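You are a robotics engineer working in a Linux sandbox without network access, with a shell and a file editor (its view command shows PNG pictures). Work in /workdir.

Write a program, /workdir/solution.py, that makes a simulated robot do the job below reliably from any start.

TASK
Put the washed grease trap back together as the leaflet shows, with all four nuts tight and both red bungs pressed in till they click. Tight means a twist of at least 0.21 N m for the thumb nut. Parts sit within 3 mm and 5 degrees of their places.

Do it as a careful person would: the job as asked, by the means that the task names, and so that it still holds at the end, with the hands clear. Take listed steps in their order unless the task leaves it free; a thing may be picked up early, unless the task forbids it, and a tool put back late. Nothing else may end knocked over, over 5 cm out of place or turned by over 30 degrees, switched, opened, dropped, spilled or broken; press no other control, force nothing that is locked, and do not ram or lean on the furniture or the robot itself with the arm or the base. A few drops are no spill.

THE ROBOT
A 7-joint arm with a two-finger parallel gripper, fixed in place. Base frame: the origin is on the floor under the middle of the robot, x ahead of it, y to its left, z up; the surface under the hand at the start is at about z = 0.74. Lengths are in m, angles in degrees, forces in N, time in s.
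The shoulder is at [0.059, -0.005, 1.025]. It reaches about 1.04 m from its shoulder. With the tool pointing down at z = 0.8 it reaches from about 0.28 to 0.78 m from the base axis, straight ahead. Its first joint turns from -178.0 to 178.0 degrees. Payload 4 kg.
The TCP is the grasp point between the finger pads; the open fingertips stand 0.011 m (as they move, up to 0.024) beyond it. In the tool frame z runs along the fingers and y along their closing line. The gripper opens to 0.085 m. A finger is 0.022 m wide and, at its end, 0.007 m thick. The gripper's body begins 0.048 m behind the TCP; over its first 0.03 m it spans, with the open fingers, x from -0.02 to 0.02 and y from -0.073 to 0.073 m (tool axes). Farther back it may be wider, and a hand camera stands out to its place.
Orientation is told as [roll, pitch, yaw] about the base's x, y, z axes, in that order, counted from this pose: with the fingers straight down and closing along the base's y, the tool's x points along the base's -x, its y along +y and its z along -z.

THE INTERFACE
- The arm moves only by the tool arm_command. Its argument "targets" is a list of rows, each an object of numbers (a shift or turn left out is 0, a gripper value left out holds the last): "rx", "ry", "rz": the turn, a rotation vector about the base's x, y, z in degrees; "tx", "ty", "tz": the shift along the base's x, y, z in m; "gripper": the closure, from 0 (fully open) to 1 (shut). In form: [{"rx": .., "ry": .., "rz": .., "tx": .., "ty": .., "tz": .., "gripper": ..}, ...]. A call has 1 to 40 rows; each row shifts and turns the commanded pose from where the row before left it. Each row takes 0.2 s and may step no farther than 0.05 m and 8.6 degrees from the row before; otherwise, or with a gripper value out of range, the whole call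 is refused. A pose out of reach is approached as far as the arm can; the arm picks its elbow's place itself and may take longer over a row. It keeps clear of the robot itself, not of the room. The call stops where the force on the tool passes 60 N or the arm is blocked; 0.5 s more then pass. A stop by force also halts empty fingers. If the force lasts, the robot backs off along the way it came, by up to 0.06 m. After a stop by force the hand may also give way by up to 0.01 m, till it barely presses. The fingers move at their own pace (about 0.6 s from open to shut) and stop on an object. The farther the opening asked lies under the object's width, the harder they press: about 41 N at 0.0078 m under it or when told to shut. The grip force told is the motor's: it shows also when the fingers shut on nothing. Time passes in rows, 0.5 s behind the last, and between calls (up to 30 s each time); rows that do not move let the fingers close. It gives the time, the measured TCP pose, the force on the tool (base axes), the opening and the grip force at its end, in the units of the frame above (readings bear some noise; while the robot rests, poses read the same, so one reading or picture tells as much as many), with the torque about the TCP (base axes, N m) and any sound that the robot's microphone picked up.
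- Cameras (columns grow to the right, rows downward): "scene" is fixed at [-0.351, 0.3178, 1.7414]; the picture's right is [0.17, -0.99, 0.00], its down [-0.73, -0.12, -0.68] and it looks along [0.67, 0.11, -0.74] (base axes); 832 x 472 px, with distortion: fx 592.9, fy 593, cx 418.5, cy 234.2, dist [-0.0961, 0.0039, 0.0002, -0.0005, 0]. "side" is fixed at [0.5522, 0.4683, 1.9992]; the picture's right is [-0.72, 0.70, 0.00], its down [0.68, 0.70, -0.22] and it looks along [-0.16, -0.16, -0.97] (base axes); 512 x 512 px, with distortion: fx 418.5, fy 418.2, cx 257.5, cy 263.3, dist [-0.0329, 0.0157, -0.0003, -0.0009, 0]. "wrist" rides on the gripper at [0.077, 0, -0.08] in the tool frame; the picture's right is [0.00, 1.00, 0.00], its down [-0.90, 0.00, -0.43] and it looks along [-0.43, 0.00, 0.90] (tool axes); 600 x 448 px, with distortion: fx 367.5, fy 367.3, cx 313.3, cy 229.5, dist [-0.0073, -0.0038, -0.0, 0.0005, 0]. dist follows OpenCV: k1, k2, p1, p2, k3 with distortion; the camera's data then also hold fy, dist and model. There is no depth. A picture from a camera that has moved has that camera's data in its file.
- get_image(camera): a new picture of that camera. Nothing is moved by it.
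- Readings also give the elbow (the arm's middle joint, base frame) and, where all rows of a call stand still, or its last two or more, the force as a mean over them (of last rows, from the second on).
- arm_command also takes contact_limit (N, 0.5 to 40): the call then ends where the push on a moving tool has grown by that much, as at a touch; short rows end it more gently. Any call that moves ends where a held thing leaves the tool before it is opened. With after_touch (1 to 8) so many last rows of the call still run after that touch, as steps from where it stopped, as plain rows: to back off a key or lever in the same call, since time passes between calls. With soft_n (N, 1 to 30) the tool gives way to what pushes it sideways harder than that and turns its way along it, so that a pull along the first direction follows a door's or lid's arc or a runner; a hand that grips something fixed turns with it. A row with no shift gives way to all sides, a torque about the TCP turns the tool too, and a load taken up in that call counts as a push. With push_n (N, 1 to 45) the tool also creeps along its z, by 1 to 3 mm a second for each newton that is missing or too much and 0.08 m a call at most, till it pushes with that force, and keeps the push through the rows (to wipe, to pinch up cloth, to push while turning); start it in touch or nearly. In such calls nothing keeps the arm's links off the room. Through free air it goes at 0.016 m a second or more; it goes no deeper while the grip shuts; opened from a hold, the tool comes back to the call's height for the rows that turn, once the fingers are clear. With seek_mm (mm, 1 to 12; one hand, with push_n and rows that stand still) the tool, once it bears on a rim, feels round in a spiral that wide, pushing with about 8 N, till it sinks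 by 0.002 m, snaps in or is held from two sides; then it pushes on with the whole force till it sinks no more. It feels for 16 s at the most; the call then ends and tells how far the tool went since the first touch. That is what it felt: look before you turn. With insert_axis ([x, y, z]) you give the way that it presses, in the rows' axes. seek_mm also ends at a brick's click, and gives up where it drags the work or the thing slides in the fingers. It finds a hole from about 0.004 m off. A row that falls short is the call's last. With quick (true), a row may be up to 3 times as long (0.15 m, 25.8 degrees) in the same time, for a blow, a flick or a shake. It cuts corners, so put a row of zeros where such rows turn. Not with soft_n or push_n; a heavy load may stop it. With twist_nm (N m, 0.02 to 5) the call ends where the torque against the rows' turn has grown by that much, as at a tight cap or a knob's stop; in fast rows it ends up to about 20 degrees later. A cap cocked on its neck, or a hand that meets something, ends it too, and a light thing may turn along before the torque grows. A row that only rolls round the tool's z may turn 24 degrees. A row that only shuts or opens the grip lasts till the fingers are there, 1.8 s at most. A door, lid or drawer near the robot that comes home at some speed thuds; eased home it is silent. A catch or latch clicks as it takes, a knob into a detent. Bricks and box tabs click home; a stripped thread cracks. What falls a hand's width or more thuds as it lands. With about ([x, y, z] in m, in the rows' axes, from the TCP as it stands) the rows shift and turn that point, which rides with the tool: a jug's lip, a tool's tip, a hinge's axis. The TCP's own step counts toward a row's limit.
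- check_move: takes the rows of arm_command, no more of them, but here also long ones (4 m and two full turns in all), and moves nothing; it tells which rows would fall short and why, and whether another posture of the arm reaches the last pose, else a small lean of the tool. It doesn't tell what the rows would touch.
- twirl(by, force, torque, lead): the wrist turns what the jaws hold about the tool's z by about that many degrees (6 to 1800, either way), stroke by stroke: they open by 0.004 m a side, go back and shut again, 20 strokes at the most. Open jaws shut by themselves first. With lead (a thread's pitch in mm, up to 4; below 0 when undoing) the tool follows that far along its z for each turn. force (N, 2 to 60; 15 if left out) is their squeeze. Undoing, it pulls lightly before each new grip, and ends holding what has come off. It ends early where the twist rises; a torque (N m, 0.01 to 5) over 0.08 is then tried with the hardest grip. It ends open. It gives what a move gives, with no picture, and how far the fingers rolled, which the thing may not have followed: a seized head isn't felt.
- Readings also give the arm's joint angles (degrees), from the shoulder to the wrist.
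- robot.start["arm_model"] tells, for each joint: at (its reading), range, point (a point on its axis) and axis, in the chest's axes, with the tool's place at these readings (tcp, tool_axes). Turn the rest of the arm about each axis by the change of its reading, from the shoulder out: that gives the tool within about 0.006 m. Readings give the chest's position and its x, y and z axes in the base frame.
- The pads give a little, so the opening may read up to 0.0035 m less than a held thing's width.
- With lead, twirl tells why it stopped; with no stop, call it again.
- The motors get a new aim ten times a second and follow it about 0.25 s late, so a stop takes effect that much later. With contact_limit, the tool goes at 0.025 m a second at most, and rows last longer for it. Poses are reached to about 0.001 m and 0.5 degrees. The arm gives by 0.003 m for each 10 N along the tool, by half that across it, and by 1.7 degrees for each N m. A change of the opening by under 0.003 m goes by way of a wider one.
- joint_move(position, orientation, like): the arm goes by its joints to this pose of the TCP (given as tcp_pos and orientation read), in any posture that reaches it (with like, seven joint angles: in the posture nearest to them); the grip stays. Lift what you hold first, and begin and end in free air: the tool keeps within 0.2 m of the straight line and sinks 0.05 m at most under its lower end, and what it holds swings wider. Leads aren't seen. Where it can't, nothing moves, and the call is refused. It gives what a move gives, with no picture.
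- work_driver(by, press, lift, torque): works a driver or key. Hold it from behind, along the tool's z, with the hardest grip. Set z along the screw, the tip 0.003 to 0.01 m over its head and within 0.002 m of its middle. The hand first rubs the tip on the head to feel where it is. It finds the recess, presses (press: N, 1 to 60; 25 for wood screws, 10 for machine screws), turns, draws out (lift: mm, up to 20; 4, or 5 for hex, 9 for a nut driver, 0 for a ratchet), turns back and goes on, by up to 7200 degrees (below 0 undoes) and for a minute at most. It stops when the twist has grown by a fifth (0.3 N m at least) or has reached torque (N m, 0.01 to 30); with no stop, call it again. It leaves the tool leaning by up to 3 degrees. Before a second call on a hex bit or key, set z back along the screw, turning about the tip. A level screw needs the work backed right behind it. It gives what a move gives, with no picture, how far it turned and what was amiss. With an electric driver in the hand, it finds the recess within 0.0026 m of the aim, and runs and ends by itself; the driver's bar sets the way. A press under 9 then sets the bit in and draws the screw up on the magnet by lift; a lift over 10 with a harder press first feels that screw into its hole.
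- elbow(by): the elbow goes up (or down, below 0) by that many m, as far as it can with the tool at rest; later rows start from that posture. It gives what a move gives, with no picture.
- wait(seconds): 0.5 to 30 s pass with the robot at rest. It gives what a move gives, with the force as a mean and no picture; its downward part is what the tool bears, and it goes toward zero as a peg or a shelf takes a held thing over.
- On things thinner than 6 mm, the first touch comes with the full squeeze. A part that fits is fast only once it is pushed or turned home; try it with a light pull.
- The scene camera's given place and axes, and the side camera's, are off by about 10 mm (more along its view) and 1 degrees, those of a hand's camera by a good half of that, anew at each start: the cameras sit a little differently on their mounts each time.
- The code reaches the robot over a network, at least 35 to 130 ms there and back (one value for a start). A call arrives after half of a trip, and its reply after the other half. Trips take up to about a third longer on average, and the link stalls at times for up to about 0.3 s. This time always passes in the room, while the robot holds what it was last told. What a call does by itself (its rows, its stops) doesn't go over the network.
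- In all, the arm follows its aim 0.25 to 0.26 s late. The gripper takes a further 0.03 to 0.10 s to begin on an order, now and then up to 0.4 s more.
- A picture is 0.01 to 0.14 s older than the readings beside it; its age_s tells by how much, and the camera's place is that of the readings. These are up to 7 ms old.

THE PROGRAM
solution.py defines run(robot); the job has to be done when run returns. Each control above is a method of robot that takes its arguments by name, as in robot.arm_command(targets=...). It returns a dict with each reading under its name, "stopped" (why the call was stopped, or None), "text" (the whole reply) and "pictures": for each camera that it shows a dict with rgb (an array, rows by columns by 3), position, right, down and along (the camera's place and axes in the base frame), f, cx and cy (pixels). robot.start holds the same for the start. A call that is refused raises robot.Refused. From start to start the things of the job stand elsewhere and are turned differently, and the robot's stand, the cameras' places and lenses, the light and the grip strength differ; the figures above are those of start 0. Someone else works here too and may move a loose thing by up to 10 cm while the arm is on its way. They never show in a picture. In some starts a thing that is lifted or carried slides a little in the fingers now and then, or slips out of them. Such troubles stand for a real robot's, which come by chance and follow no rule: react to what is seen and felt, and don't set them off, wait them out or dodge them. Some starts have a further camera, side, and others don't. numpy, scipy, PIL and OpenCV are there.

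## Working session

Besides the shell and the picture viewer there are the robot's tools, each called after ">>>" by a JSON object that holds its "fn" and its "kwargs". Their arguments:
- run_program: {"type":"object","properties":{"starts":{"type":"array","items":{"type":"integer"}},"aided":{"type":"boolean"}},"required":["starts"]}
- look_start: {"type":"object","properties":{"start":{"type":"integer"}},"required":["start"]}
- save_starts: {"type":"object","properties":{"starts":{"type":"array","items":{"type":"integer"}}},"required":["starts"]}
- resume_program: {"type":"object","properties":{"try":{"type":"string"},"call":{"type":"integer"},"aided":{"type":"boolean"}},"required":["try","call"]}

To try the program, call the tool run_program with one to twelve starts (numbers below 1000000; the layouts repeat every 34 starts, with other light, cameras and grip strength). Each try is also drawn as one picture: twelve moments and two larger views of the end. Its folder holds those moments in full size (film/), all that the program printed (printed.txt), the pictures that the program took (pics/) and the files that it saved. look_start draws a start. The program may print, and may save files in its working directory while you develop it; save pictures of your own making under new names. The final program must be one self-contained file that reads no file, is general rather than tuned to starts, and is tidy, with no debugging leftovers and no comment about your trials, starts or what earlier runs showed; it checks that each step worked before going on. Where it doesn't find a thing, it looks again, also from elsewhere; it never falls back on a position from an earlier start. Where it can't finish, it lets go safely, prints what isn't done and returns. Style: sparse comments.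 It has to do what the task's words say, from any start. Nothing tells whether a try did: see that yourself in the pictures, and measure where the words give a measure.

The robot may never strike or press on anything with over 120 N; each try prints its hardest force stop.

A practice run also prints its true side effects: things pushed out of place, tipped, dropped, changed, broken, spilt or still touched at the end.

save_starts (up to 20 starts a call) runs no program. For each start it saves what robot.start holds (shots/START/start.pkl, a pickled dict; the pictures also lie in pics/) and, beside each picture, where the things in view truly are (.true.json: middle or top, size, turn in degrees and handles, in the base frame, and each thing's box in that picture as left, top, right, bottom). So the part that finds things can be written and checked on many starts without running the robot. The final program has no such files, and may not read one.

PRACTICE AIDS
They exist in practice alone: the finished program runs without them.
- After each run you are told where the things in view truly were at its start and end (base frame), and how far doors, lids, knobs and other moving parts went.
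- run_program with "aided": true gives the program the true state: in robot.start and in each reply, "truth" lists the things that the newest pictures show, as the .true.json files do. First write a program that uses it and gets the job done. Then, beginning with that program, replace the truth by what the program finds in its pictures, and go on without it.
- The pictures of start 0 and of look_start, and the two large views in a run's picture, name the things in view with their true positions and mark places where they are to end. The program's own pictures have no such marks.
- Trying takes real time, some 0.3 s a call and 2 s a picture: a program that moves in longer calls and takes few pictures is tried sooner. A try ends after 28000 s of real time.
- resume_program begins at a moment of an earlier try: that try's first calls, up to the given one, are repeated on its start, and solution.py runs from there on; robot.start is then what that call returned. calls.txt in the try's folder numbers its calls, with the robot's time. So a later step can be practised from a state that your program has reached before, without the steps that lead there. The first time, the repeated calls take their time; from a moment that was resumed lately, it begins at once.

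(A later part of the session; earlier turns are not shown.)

```bash
cd /workdir && wc -l src/*.py tools/*.py
```

```text
   79 src/a_core.py
  293 src/b_shapes.py
  325 src/c_vision.py
  156 src/d_arm.py
  290 src/e_scene.py
  263 src/f_hand.py
  220 src/g_job.py
   58 src/z_debug.py
   34 tools/base0.py
   37 tools/base1.py
    7 tools/build.py
   34 tools/lib.py
   71 tools/meas.py
   16 tools/mont.py
   19 tools/tab.py
 1902 total
```

```bash
cd /workdir && cat src/a_core.py src/b_shapes.py
```

```text
"""Reassembles the grease trap in the leaflet's order, guided by the hand camera and by touch."""
import itertools

import cv2
import numpy as np
from scipy.spatial.transform import Rotation

MM = 0.001
X, Y, Z = np.eye(3)
TABLE = 0.74
FINGERS_DOWN = np.diag([-1.0, 1.0, -1.0, 1.0])


class Failed(Exception):
    """A step did not work out."""


# ---------------------------------------------------------------- poses (4 x 4, metres, degrees)

def shift(offset):
    pose = np.eye(4)
    pose[:3, 3] = offset
    return pose


def turn(vector):
    pose = np.eye(4)
    pose[:3, :3] = cv2.Rodrigues(np.radians(np.asarray(vector, float)))[0]
    return pose


def stand(x, y, z, yaw=0.0):
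    return shift((x, y, z)) @ turn(Z * yaw)


def swing(point, vector):
    return shift(point) @ turn(vector) @ shift(-np.asarray(point))


def inverse(pose):
    back = np.eye(4)
    back[:3, :3] = pose[:3, :3].T
    back[:3, 3] = -pose[:3, 3] @ pose[:3, :3]
    return back


def apply(pose, points):
    return np.asarray(points) @ pose[:3, :3].T + pose[:3, 3]


def turn_between(a, b):
    return Rotation.from_matrix(b[:3, :3] @ a[:3, :3].T).as_rotvec(degrees=True)


def heading(vector):
    return np.degrees(np.arctan2(vector[1], vector[0]))


def slant(pose):
    return np.degrees(np.arccos(np.clip(pose[2, 2], -1, 1)))


def wrap(angle, period=360):
    return (angle + period / 2) % period - period / 2


def norm(vectors):
    return np.linalg.norm(vectors, axis=-1)


def unit(vectors):
    return vectors / (norm(vectors)[..., None] + 1e-12)


def tool_axes(yaw, tilt=0.0, roll=0.0):
    """Tool orientation whose camera looks toward yaw; a negative tilt raises the camera."""
    return turn(Z * yaw) @ turn(X * roll) @ turn(-Y * tilt) @ FINGERS_DOWN


# ---------------------------------------------------------------- shapes (drawn in mm)

class Shape:
    """Edges, coloured skin and solid blocks of a thing; its origin is the middle of its foot."""

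    def __init__(self, name, level=0, period=180, colour=None):
        self.name, self.level, self.period, self.colour = name, level * MM, period, colour
        self.edges = np.zeros((0, 13))  # point, tangent, two face normals, radius of a round flank
        self.skin = np.zeros((0, 6))    # point, normal
        self.solids = np.zeros((0, 7))  # middle, half size, corner radius

    def add_edges(self, points, tangents, face, other, radius=0.0):
        columns = np.broadcast_arrays(points * MM, tangents, face, other)
        self.edges = np.vstack([self.edges, np.c_[np.hstack(columns), np.full(len(points), radius * MM)]])

    def paint(self, points, normals):
        self.skin = np.vstack([self.skin, np.hstack(np.broadcast_arrays(np.asarray(points) * MM, normals))])

    def line(self, a, b, face=Z, other=Z, step=6, radius=0.0):
        a, b = np.array(a, float), np.array(b, float)
        count = max(2, round(norm(b - a) / step))
        points = a + np.outer((np.arange(count) + 0.5) / count, b - a)
        self.add_edges(points, unit(b - a), face, other, radius)

    def rod(self, a, b, radius, step=4):
        for side in (radius, -radius):
            self.line(a, b, 0 * Z, 0 * Z, step, side)

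    def frame(self, hx, hy, z, face=Z, corner=0, step=6):
        for out, along, away, half in ((X, Y, hx, hy), (-X, Y, hx, hy), (Y, X, hy, hx), (-Y, X, hy, hx)):
            middle = out * away + Z * z
            self.line(middle - along * (half - corner), middle + along * (half - corner), face, out, step)

    def ring(self, radius, z, face=Z, x=0, y=0, hole=False):
        out = circle(28 if radius > 6 else 14)
        self.add_edges(out * radius + (x, y, z), np.cross(Z, out), face, face if hole else out)

    def block(self, hx, hy, z0, z1, x=0, y=0, corner=0):
        solid = np.array([x, y, (z0 + z1) / 2, hx, hy, (z1 - z0) / 2, corner])
        self.solids = np.vstack([self.solids, solid * MM])

    def drum(self, radius, z0, z1, x=0, y=0, painted=True, ends=(-1, 1)):
        for end in ends:
            self.ring(radius, z1 if end > 0 else z0, end * Z, x, y)
        self.rod((x, y, z0), (x, y, z1), radius)
        self.block(radius, radius, z0, z1, x, y, radius)
        for share in (0.3, 0.7) if painted else ():
            self.paint(circle(12) * radius + (x, y, z0 + share * (z1 - z0)), circle(12))

    def disc(self, radius, z, face=Z):
        self.paint(circle(12) * radius + Z * z, face)

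    @property
    def height(self):
        return (self.solids[:, 2] + self.solids[:, 5]).max(initial=0)

    @property
    def extent(self):
        return norm(np.abs(self.solids[:, :3]) + self.solids[:, 3:6]).max()

    @property
    def balls(self):
        return np.vstack([np.c_[self.edges[::2, :3], np.abs(self.edges[::2, 12])], np.zeros(4)])


def circle(count):
    angles = np.arange(count) * 2 * np.pi / count
    return np.c_[np.cos(angles), np.sin(angles), np.zeros(count)]


def grid(*axes):
    return np.array(list(itertools.product(*axes)), float)


RIM = 117
STUDS = grid((-143.5, 143.5), (-55.2, 55.2))
PORTS = (-88.1, 88.1)
SLOTS = {"black": -47, "blue": 4, "orange": 51}
SOCKETS = {"cartridge": -21.7, "standpipe": 89.9}
LEAFLET_RULES = (0, 8, 96, 184)
LEAFLET_LEAN = shift(Z * 3 * MM) @ turn(-61 * Y)


def tank_shape():
    shape = Shape("tank", RIM, colour="dark")
    shape.frame(156, 83, RIM)
    shape.frame(156, 83, RIM - 5, -Z)
    shape.frame(127.6, 72.7, RIM)
    shape.paint(grid((-142, 142), range(-40, 41, 10), [RIM]), Z)
    for x, y in STUDS:
        shape.rod((x, y, RIM + 3), (x, y, RIM + 18), 4)
        shape.block(4, 4, RIM, RIM + 19.3, x, y, 4)
    for side in (-1, 1):
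        shape.block(14.2, 83, RIM - 5, RIM, x=side * 141.8)
        shape.block(156, 5.15, RIM - 5, RIM, y=side * 77.85)
        shape.block(2, 76.7, 0, RIM, x=side * 129.6)
        shape.block(131.6, 2, 0, RIM, y=side * 74.7)
    shape.block(15, 18, 78, 112, x=-146)
    shape.block(15, 20, 8, 50, x=146)
    return shape


def fittings_shape():
    """The sockets and rails, which tell the tank's two ends apart."""
    shape = Shape("fittings")
    for x, radius in ((SOCKETS["cartridge"], 15), (SOCKETS["standpipe"], 20)):
        shape.ring(radius, 24, x=x)
        shape.ring(radius - 2.5, 24, x=x)
    for x, offset, side in itertools.product(SLOTS.values(), (-3, 3), (-1, 1)):
        shape.line((x + offset, side * 63, 20), (x + offset, side * 63, 90), -side * Y, -side * Y, 10)
    return shape


def lid_shape():
    shape = Shape("lid", 3, colour="pale")
    shape.frame(156, 83, 3)
    shape.block(156, 83, 0, 3)
    shape.block(44.6, 4.6, 3, 43.1)
    shape.rod((-32, 0, 38.5), (32, 0, 38.5), 4.6)
    shape.paint(grid(range(-120, 121, 40), (-60, -35, 35, 60), [3]), Z)
    for x, y in STUDS:
        shape.ring(4.8, 3, x=x, y=y, hole=True)
    for x in PORTS:
        shape.ring(16.5, 8, x=x)
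        shape.ring(12.9, 8, x=x, hole=True)
        shape.block(16.5, 16.5, 3, 8, x, 0, 16.5)
        shape.rod((np.sign(x) * 40, 0, 10), (np.sign(x) * 40, 0, 30), 4.6)
    return shape


def basket_shape():
    shape = Shape("basket", 69.6, colour="grey")
    shape.frame(34.7, 68.7, 69.6, corner=6)
    shape.frame(32.3, 65.1, 0, -Z, corner=6, step=12)
    shape.rod((0, -58, 97.2), (0, 58, 97.2), 3, 6)
    shape.block(34.7, 68.7, 0, 69.6)
    shape.block(3, 68, 94.2, 100.2)
    shape.paint(grid((-20, 20), range(-50, 51, 20), [69.6]), Z)
    return shape


def baffle_shape(colour, outline):
    """The outline is half of the plate's face, from the top of its middle round to the foot."""
    shape = Shape(colour + " baffle", max(z for y, z in outline if y == 71), colour=colour)
    corners = np.array([(0, -y, z) for y, z in outline[::-1]] + [(0, y, z) for y, z in outline], float)
    for side in (-X, X):
        for a, b in zip(corners, np.roll(corners, -1, axis=0)):
            shape.line(a + 2 * side, b + 2 * side, unit(np.cross(X, b - a)), side)
        shape.paint(grid([0], range(-60, 61, 20), (shape.level / MM - 5, shape.level / MM - 12)) + 2 * side, side)
    shape.block(2, 71, 0, shape.level / MM)
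    shape.block(2, outline[0][0], 50, 102)
    return shape


def standpipe_shape():
    shape = Shape("standpipe", 66, 0, "pale")
    shape.drum(16, 0, 66)
    shape.ring(13, 66, hole=True)
    shape.ring(13, 0, -Z, hole=True)
    return shape


def cartridge_shape():
    shape = Shape("cartridge", 88, 0, "yellow")
    shape.drum(11.8, 0, 71.7, ends=[-1])
    shape.drum(12.4, 71.7, 88, painted=False)
    return shape


def bell_shape():
    shape = Shape("bell", 44, 0, "slate")
    shape.drum(27.3, 0, 44)
    shape.drum(7.7, 44, 66, painted=False, ends=[1])
    shape.disc(18, 44)
    return shape


def collar_shape():
    shape = Shape("collar", 9, 0, "pale")
    shape.drum(9, 0, 9, painted=False)
    shape.ring(4.2, 9, hole=True)
    shape.disc(6.6, 9)
    return shape


def nut_shape():
    shape = Shape("nut", 15, 0, "brass")
    shape.drum(14, 4, 15, painted=False)
    shape.block(8, 8, 0, 4, corner=8)
    shape.ring(4.3, 15, hole=True)
    shape.disc(9.5, 15)
    return shape


def bung_shape():
    shape = Shape("bung", 21, 0, "red")
    shape.drum(16, 8.8, 21)
    shape.block(12.5, 12.5, 0, 8.8, corner=12.5)
    shape.disc(9, 21)
    return shape


def tray_shape(hy):
    shape = Shape("tray", 13.5, colour="green")
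    shape.frame(170.5, hy, 13.5, corner=15, step=12)
    shape.paint(grid(range(-150, 151, 30), (12 - hy, hy - 12), [4]), Z)
    shape.block(170.5, hy, 0, 4)
    for side in (-1, 1):
        shape.block(3, hy, 0, 14, x=side * 167.5)
        shape.block(170.5, 3, 0, 14, y=side * (hy - 3))
    return shape


def bench_shape():
    """The table, from the middle of its front edge, with the wall at its right."""
    shape = Shape("bench", 0, 360)
    shape.line((0, -600, 0), (0, 600, 0), step=15)
    for y in (-600, 600):
        shape.line((0, y, 0), (450, y, 0), step=15)
    shape.block(400, 600, -40, 0, x=400)
    shape.block(1000, 100, -700, 1500, x=400, y=-700)
    return shape


def leaflet_shape():
    """The board with its printed grid, x running up from its foot."""
    shape = Shape("leaflet")
    for x in LEAFLET_RULES:
        shape.line((x, -200, 0), (x, 200, 0), step=12)
    for y in (-210, -201, -100, 0, 100, 201, 210):
        shape.line((96 if y == -100 else 8, y, 0), (270, y, 0), step=12)
    shape.block(152, 212, -4, 0, x=150)
    return shape


def marks():
    rule, stud, port = Shape("rule"), Shape("stud", period=0), Shape("port", period=0)
    rule.line((0, -200, 0), (0, 200, 0))
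    stud.rod((0, 0, RIM + 13), (0, 0, RIM + 18.4), 4, 1)
    stud.ring(3.1, RIM + 19.3)
    stud.ring(4, RIM + 18.4)
    for radius in (12.9, 16.5):
        port.ring(radius, RIM + 8)
    return rule, stud, port


BENCH, LEAFLET, (RULE, STUD, PORT) = bench_shape(), leaflet_shape(), marks()
TRAYS = [tray_shape(hy) for hy in (125.5, 115, 62.8)]
TANK, FITTINGS, LID, BASKET = tank_shape(), fittings_shape(), lid_shape(), basket_shape()
STANDPIPE, CARTRIDGE, BELL = standpipe_shape(), cartridge_shape(), bell_shape()
COLLAR, NUT, BUNG = collar_shape(), nut_shape(), bung_shape()
ORANGE = baffle_shape("orange", [(71, 102), (71, 0), (47, 0), (47, 32)])
BLUE = baffle_shape("blue", [(20, 102), (20, 60), (71, 60), (71, 0)])
BLACK = baffle_shape("black", [(71, 102), (71, 0)])


class Thing:
    def __init__(self, shape, pose):
        self.shape, self.pose = shape, pose

    @property
    def place(self):
        return self.pose[:3, 3]

    @property
    def middle(self):
        return apply(self.pose, Z * self.shape.height / 2)

    def distance(self, points, above=-1.0):
        """Signed distance of points from those blocks of the thing that reach above a height."""
        solids = self.shape.solids
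        solids = solids[apply(self.pose, solids[:, :3])[:, 2] + solids[:, 3:6] @ np.abs(self.pose[2, :3]) > above]
        over = np.abs(apply(inverse(self.pose), points)[..., None, :] - solids[:, :3]) - solids[:, 3:6]

        def corner(a, b):
            return np.hypot(np.maximum(a, 0), np.maximum(b, 0)) + np.minimum(np.maximum(a, b), 0)

        radius = solids[:, 6]
        return corner(corner(over[..., 0] + radius, over[..., 1] + radius) - radius, over[..., 2]).min(-1, initial=1.0)

    def hides(self, points, eye):
        solids, back = self.shape.solids, inverse(self.pose)
        start = apply(back, points)[:, None] - solids[:, :3]
        ray = ((eye - points) @ self.pose[:3, :3])[:, None] + 1e-9
        half = solids[:, 3:6] - 0.8 * MM
        first, second = (-half - start) / ray, (half - start) / ray
        enter, leave = np.minimum(first, second).max(-1), np.maximum(first, second).min(-1)
        square = (ray[..., :2] ** 2).sum(-1)
        nearest = np.clip(-(start * ray)[..., :2].sum(-1) / square, np.maximum(enter, 0), leave)
        within = norm(start[..., :2] + nearest[..., None] * ray[..., :2]) < half[:, 0]
        return ((leave > np.maximum(enter, 0)) & (enter < 1) & (within | (solids[:, 6] == 0))).any(-1)
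```

```bash
cd /workdir && cat src/c_vision.py
```

```text
# ---------------------------------------------------------------- the hand's outline (tool axes)

def tip_length(gap):
    return np.interp(gap, [0.0, 0.017, 0.030, 0.042, 0.064, 0.085], [0.024, 0.024, 0.0235, 0.0223, 0.018, 0.011])


def finger_outline(gap):
    """Cross-sections of one finger from tip to knuckle: half width, inner y, outer y and z."""
    half, tip = gap / 2, tip_length(gap)
    return [(0.011, half, half + 0.0075, tip), (0.011, half, half + 0.009, tip - 0.012),
            (0.014, half, half + 0.015, tip - 0.02), (0.014, half, half + 0.02, tip - 0.037),
            (0.02, half, half + 0.032, tip - 0.047), (0.02, 0.01, 0.07, -0.062)]


# ---------------------------------------------------------------- pictures

def ramp(value, none, full):
    return np.clip((value - none) / (full - none), 0, 1)


def colour_match(name, rgb):
    hue, vivid, bright = cv2.cvtColor(rgb[None].astype(np.float32), cv2.COLOR_RGB2HSV)[0].T

    def tint(middle, width, least):
        return ramp(np.abs(wrap(hue - middle)), width + 8, width) * ramp(vivid, least / 2, least)

    plain = ramp(vivid, 0.32, 0.2)
    return {"red": tint(0, 12, 0.3), "orange": tint(26, 9, 0.5),
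            "brass": np.maximum(tint(48, 16, 0.2), 0.8 * ramp(bright, 235, 250) * (hue > 40) * (hue < 300)),
            "yellow": tint(52, 14, 0.5), "blue": tint(210, 22, 0.4), "black": ramp(bright, 90, 60),
            "dark": ramp(bright, 170, 130) * plain, "pale": ramp(bright, 70, 110) * plain, "grey": plain,
            "green": tint(125, 35, 0.2), "slate": ramp(bright, 235, 205) * plain}[name]


class Camera:
    """How the hand camera differs from its data sheet."""

    def __init__(self):
        self.offset = np.eye(4)
        self.white = np.ones(3)

    def balance(self, views):
        rgb = np.vstack([view.rgb[::8, ::8].reshape(-1, 3) for view in views])
        rgb = rgb[(rgb.min(1) > 0.65 * rgb.max(1)) & (rgb.min(1) > 80) & (rgb.max(1) < 225)]
        self.white = np.median(rgb / rgb.mean(1, keepdims=True), axis=0)


class View:
    def __init__(self, picture, camera, tool, gap):
        self.lens = np.array([[picture["f"], 0, picture["cx"]],
                              [0, picture.get("fy", picture["f"]), picture["cy"]], [0, 0, 1]])
        rgb = np.asarray(picture["rgb"], np.float32)
        self.size = rgb.shape[1::-1]
        maps = cv2.initUndistortRectifyMap(self.lens, np.asarray(picture.get("dist", np.zeros(5)), float), None,
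                                           self.lens, self.size, cv2.CV_32FC1)
        rgb = cv2.remap(rgb, *maps, cv2.INTER_CUBIC, borderMode=cv2.BORDER_REPLICATE)
        self.rgb = cv2.GaussianBlur(rgb, (0, 0), 0.6).clip(0, 255)
        self.given = shift(picture["position"])
        axes = np.c_[picture["right"], picture["down"], picture["along"]]
        self.given[:3, :3] = Rotation.from_matrix(axes).as_matrix()
        self.camera, self.tool, self.gap = camera, tool, gap
        self.mask_fingers()

    @property
    def pose(self):
        return self.given @ self.camera.offset

    def pixels(self, points):
        rays = apply(inverse(self.pose), points) @ self.lens.T
        return rays[..., :2] / np.maximum(rays[..., 2:], 1e-3)

    def mask_fingers(self, margin=4):
        free = np.pad(np.ones((self.size[1] - 2, self.size[0] - 2), np.uint8), 1)
        sections = [grid((-x, x), (inner, outer), [z]) for x, inner, outer, z in finger_outline(self.gap)]
        for side, pair in itertools.product((-1, 1), zip(sections, sections[1:])):
            corners = self.pixels(apply(self.tool, np.vstack(pair) * (1, side, 1)))
            cv2.fillConvexPoly(free, cv2.convexHull(corners.round().astype(np.int32)), 0)
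        self.free = cv2.erode(free, np.ones((2 * margin + 1,) * 2))

    def shows(self, points, things):
        seen = sample(self.free, self.pixels(points)[None], cv2.INTER_NEAREST)[0] > 0
        for thing in things:
            if seen.any() and len(thing.shape.solids):
                seen[seen] = ~thing.hides(points[seen], self.pose[:3, 3])
        return seen

    def unhidden(self, things):
        free = self.free.copy()
        for thing in things:
            for solid in thing.shape.solids:
                corners = apply(thing.pose, solid[:3] + grid(*[(-1, 1)] * 3) * solid[3:6])
                if apply(inverse(self.pose), corners)[:, 2].min() > 0.02:
                    cv2.fillConvexPoly(free, cv2.convexHull(self.pixels(corners).round().astype(np.int32)), 0)
        return free

    def outline(self, thing):
        """Edge points and tangents of a thing as seen from here, and which of them face the camera."""
        edges, axes = thing.shape.edges, thing.pose[:3, :3]
        sight = unit(apply(inverse(thing.pose), self.pose[:3, 3]) - edges[:, :3])
        points = edges[:, :3] + edges[:, 12:] * unit(np.cross(edges[:, 3:6], sight))
        facing = np.maximum((edges[:, 6:9] * sight).sum(1), (edges[:, 9:12] * sight).sum(1)) >= 0
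        return apply(thing.pose, points), edges[:, 3:6] @ axes.T, facing

    def visible_edges(self, thing, others):
        points, _, facing = self.outline(thing)
        return facing & self.shows(points, [thing, *others])

    def skin_colours(self, thing, others):
        skin = thing.shape.skin
        points = apply(thing.pose, skin[:, :3])
        facing = (skin[:, 3:] @ thing.pose[:3, :3].T * unit(self.pose[:3, 3] - points)).sum(1) > 0.2
        rgb = sample(self.rgb, self.pixels(points)[None])[0] / self.camera.white
        return rgb[facing & self.shows(points, [thing, *others])]

    def flatten(self, image, plane, size):
        """The image as it would lie on a plane whose pose is scaled to one unit per pixel."""
        homography = self.lens @ (inverse(self.pose) @ plane)[:3, [0, 1, 3]]
        return cv2.warpPerspective(image, homography, size, flags=cv2.INTER_LINEAR | cv2.WARP_INVERSE_MAP)


def sample(image, pixels, method=cv2.INTER_LINEAR):
    return cv2.remap(image, np.clip(pixels, -9, 9999).astype(np.float32), None, method)


# ---------------------------------------------------------------- fitting shapes to edges

class Match:
    """The edges that pictures show across a thing's outline, and how the outline moves with pose and camera."""

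    def __init__(self, thing, sights, reach):
        parts = [self.across(thing, view, chosen, reach) for view, chosen in sights]
        self.offsets, self.strengths, self.by_pose, self.by_camera, self.slack = map(np.concatenate, zip(*parts))

    @staticmethod
    def across(thing, view, chosen, reach):
        points, tangents, _ = view.outline(thing)
        points, tangents, camera = points[chosen], tangents[chosen], view.pose
        pixels = view.pixels(points)
        along = unit(view.pixels(points + tangents * 1e-4) - pixels)
        normal = along[:, ::-1] * (-1, 1)
        steps = np.arange(-reach - 1, reach + 1.1, 0.5)
        path = pixels[:, None] + normal[:, None] * steps[:, None]
        left, middle, right = (sample(view.rgb, path + along[:, None] * d, cv2.INTER_CUBIC) for d in (-1.2, 0, 1.2))
        mean = (left + middle + right) / 3
        slope = norm(mean[:, 2:] - mean[:, :-2])
        before, here, after = slope[:, :-2], slope[:, 1:-1], slope[:, 2:]
        peak = (here > before) & (here >= after) & (here > norm(right - left)[:, 2:-2] * 0.8)
        peak &= sample(view.free, path[:, 2:-2], cv2.INTER_NEAREST) > 0
        offsets = steps[2:-2] + peak * 0.25 * (before - after) / np.minimum(before - 2 * here + after, -1e-6)
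        strengths = peak * here ** 2 / (here ** 2 + (3 + 0.025 * mean[:, 2:-2].mean(2)) ** 2)

        local = apply(inverse(camera), points)
        scale = view.lens[0, 0] / local[:, 2:]
        pull = scale * np.c_[normal, -(normal * local[:, :2]).sum(1) / local[:, 2]]
        world = pull @ camera[:3, :3].T
        by_pose = np.c_[world, np.radians(np.cross(points, world))]
        by_camera = -np.c_[pull, np.radians(np.cross(local, pull))]
        return offsets, strengths, by_pose, by_camera, np.maximum(0.7, scale * 0.4 * MM)

    def likeness(self, moved, blur):
        misses = self.offsets - moved[:, None]
        return self.strengths * np.exp(-0.5 * (misses / np.maximum(blur, self.slack)) ** 2)

    def solve(self, slopes, prior, blurs):
        """The step, in units of the prior's spread, that lays the outline on the edges."""
        step = np.zeros(len(prior))
        for blur in blurs:
            likeness = self.likeness(slopes @ step, blur)
            total = likeness.sum(1) + 1e-9
            weights = 0.3 * total / (total + 0.15) / np.maximum(blur, self.slack[:, 0]) ** 2
            targets = (likeness * self.offsets).sum(1) / total
            step = np.linalg.solve((slopes.T * weights) @ slopes + np.eye(len(step)),
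                                   slopes.T @ (weights * targets) - prior)
        return step

    def support(self):
        return self.likeness(np.zeros(len(self.offsets)), 1.0).max(1).sum() / (len(self.offsets) + 5)


def freedom(point, shifts, turns=(0, 0, 0), axes=np.eye(3)):
    """Likely motions of a thing (mm along and degrees about axes through a point), as twists in columns."""
    moves = [np.r_[axis * size * MM, 0, 0, 0] for axis, size in zip(axes.T, shifts) if size]
    moves += [np.r_[np.cross(point, np.radians(axis * size)), axis * size] for axis, size in zip(axes.T, turns) if size]
    return np.array(moves).T


def twisted(pose, twist):
    place = pose[:3, 3]
    return shift(twist[:3] + np.cross(np.radians(twist[3:]), place)) @ swing(place, twist[3:]) @ pose


def sights_of(thing, views, others):
    sights = [(view, view.visible_edges(thing, others)) for view in views]
    return [(view, chosen) for view, chosen in sights if chosen.sum() >= 8]


def fit(thing, views, moves, others=(), reaches=(5, 3)):
    """Returns a copy of the thing moved onto the edges in the views, and the share of its outline that they show."""
    thing = Thing(thing.shape, thing.pose)
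    sights = sights_of(thing, views, others)
    if not sights:
        return thing, 0.0
    gone = np.zeros(moves.shape[1])
    for reach in reaches:
        match = Match(thing, sights, reach)
        step = match.solve(match.by_pose @ moves, gone, reach * np.array([0.5, 0.4, 0.3, 0.3, 0.2, 0.2]))
        thing.pose = twisted(thing.pose, moves @ step)
        gone += step
    return thing, Match(thing, sights, 3).support()


def support(thing, views, others=()):
    sights = sights_of(thing, views, others)
    return Match(thing, sights, 3).support() if sights else 0.0


def colour_share(thing, views, others=()):
    if thing.shape.colour is None:
        return 1.0
    rgb = np.vstack([view.skin_colours(thing, others) for view in views])
    return colour_match(thing.shape.colour, rgb).mean() if len(rgb) else 0.5


def calibrate(tank, views):
    """Fits the tank's pose and the camera's seat on the hand together."""
    camera = views[0].camera
    tank = Thing(tank.shape, tank.pose)
    moves = freedom(tank.place, (10, 10, 0.3), (0, 0, 3))
    spread = np.array([5 * MM, 5 * MM, 7 * MM, 0.7, 0.7, 0.7])
    gone = np.zeros(10)
    for reach in (24, 16, 10, 6, 4, 3, 3):
        sights = sights_of(tank, views, ())
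        if not sights:
            return tank, 0.0
        match = Match(tank, sights, reach)
        slopes = np.c_[match.by_pose @ moves, match.by_camera * spread]
        step = match.solve(slopes, gone, reach * np.array([0.5, 0.5, 0.4, 0.4, 0.3, 0.3, 0.25, 0.2]))
        tank.pose = twisted(tank.pose, moves @ step[:4])
        camera.offset = camera.offset @ shift((step[4:] * spread)[:3]) @ turn((step[4:] * spread)[3:])
        gone += step
    return tank, support(tank, views)


# ---------------------------------------------------------------- searching for shapes

class Sweep:
    """Searches a patch of the table for outlines that all views agree on at one height."""

    def __init__(self, views, patch, half, cell=1.5 * MM, coarse=1, screens=()):
        self.masks = [view.unhidden(screens) for view in views]
        self.views, self.cell, self.coarse, self.fields = views, cell, coarse, {}
        self.corner = patch @ shift((-half[0], -half[1], 0))
        self.size = tuple(int(2 * h / cell / coarse) * coarse for h in half)

    def field(self, height):
        """Edge directions as doubled angles, so that both polarities add up and clutter cancels."""
        key = round(height / MM)
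        if key not in self.fields:
            plane = self.corner @ shift(Z * height) @ np.diag([self.cell, self.cell, 1, 1])
            total, count = np.zeros((*self.size[::-1], 2), np.float32), np.float32(0.7)
            for view, mask in zip(self.views, self.masks):
                flat = view.flatten(np.log(view.rgb + 60), plane, self.size)
                free = view.flatten(mask, plane, self.size)
                dx, dy = cv2.Scharr(flat, -1, 1, 0), cv2.Scharr(flat, -1, 0, 1)
                xx, yy, xy = (cv2.transform(a * b, np.ones((1, 3))) for a, b in ((dx, dx), (dy, dy), (dx, dy)))
                weight = free / (xx + yy + 1.0)
                total += cv2.merge([(xx - yy) * weight, 2 * xy * weight])
                count = count + free
            field = total / count[..., None]
            if self.coarse > 1:
                field = cv2.GaussianBlur(field, (0, 0), 0.8 * self.coarse)[::self.coarse, ::self.coarse]
            self.fields[key] = cv2.split(field)
        return self.fields[key]

    def best(self, shape, rest, count, yaws=None):
        """The likeliest poses of a shape that rests as given, at any of the yaws."""
        level = shape.level + rest[2, 3]
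        edges, cell = shape.edges, self.cell * self.coarse
        tangents = edges[:, 3:6] @ rest[:3, :3].T
        points = apply(rest, edges[:, :3]) + edges[:, 12:] * unit(np.cross(tangents, Z))
        flat = (np.abs(points[:, 2] - level) < 3 * MM) & (np.abs(tangents[:, 2]) < 0.3)
        points, tangents = points[flat] @ (1, 1j, 0) / cell, tangents[flat] @ (1, 1j, 0)
        radius = int(np.abs(points).max()) + 2
        if yaws is None:
            yaws = np.arange(0, shape.period, 90 / radius) if shape.period else [0]
        top, top_yaw = -1, 0
        for yaw in yaws:
            spin = np.exp(1j * np.radians(yaw))
            spots = points * spin + radius * (1 + 1j)
            columns, rows = (ramp(np.abs(np.arange(2 * radius + 1) - v[:, None]), 1, 0) for v in (spots.real, spots.imag))
            kernel = (rows.T * -(tangents * spin) ** 2) @ columns / len(spots)
            score = sum(cv2.filter2D(layer, -1, part.astype(np.float32), borderType=cv2.BORDER_CONSTANT)
                        for layer, part in zip(self.field(level), (kernel.real, kernel.imag)))
            top, top_yaw = np.maximum(top, score), np.where(score > top, yaw, top_yaw)
        rows, columns = np.nonzero((top >= cv2.dilate(top, np.ones((7, 7)))) & (top > 0.05))
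        order = np.argsort(-top[rows, columns])[:count]
        return [self.corner @ stand(c * cell, r * cell, 0, top_yaw[r, c]) @ rest
                for r, c in zip(rows[order], columns[order])]

    def find(self, shape, rests, others, count=1, yaws=None):
        """Up to count things of a shape, each with the trust it earns, the best first."""
        found = []
        for rest in rests:
            for pose in self.best(shape, rest, 5 + 2 * count, yaws):
                thing = Thing(shape, pose)
                vacant = all(other.distance(thing.middle) > 0 for other in others)
                if vacant and colour_share(thing, self.views, others) > 0.25:
                    thing, _ = fit(thing, self.views, leeway(thing), others)
                    found.append((thing, trust(thing, self.views, others)))
        kept = []
        for thing, score in sorted(found, key=lambda pair: -pair[1]):
            if all(norm(thing.middle - other.middle) > 0.016 for other, _ in kept):
                kept.append((thing, score))
        return kept[:count]


def leeway(thing, size=1.0):
    rock = {LID: (2, 2), ORANGE: (0.5, 2), BLUE: (0.5, 2), BLACK: (0.5, 2), BASKET: (1, 1)}.get(thing.shape, (0, 0))
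    return size * freedom(thing.place, (3, 3, 2), (*rock, 2 * bool(thing.shape.period)), thing.pose[:3, :3])


def trust(thing, views, others=()):
    return support(thing, views, others) * (0.4 + 0.6 * colour_share(thing, views, others))
```

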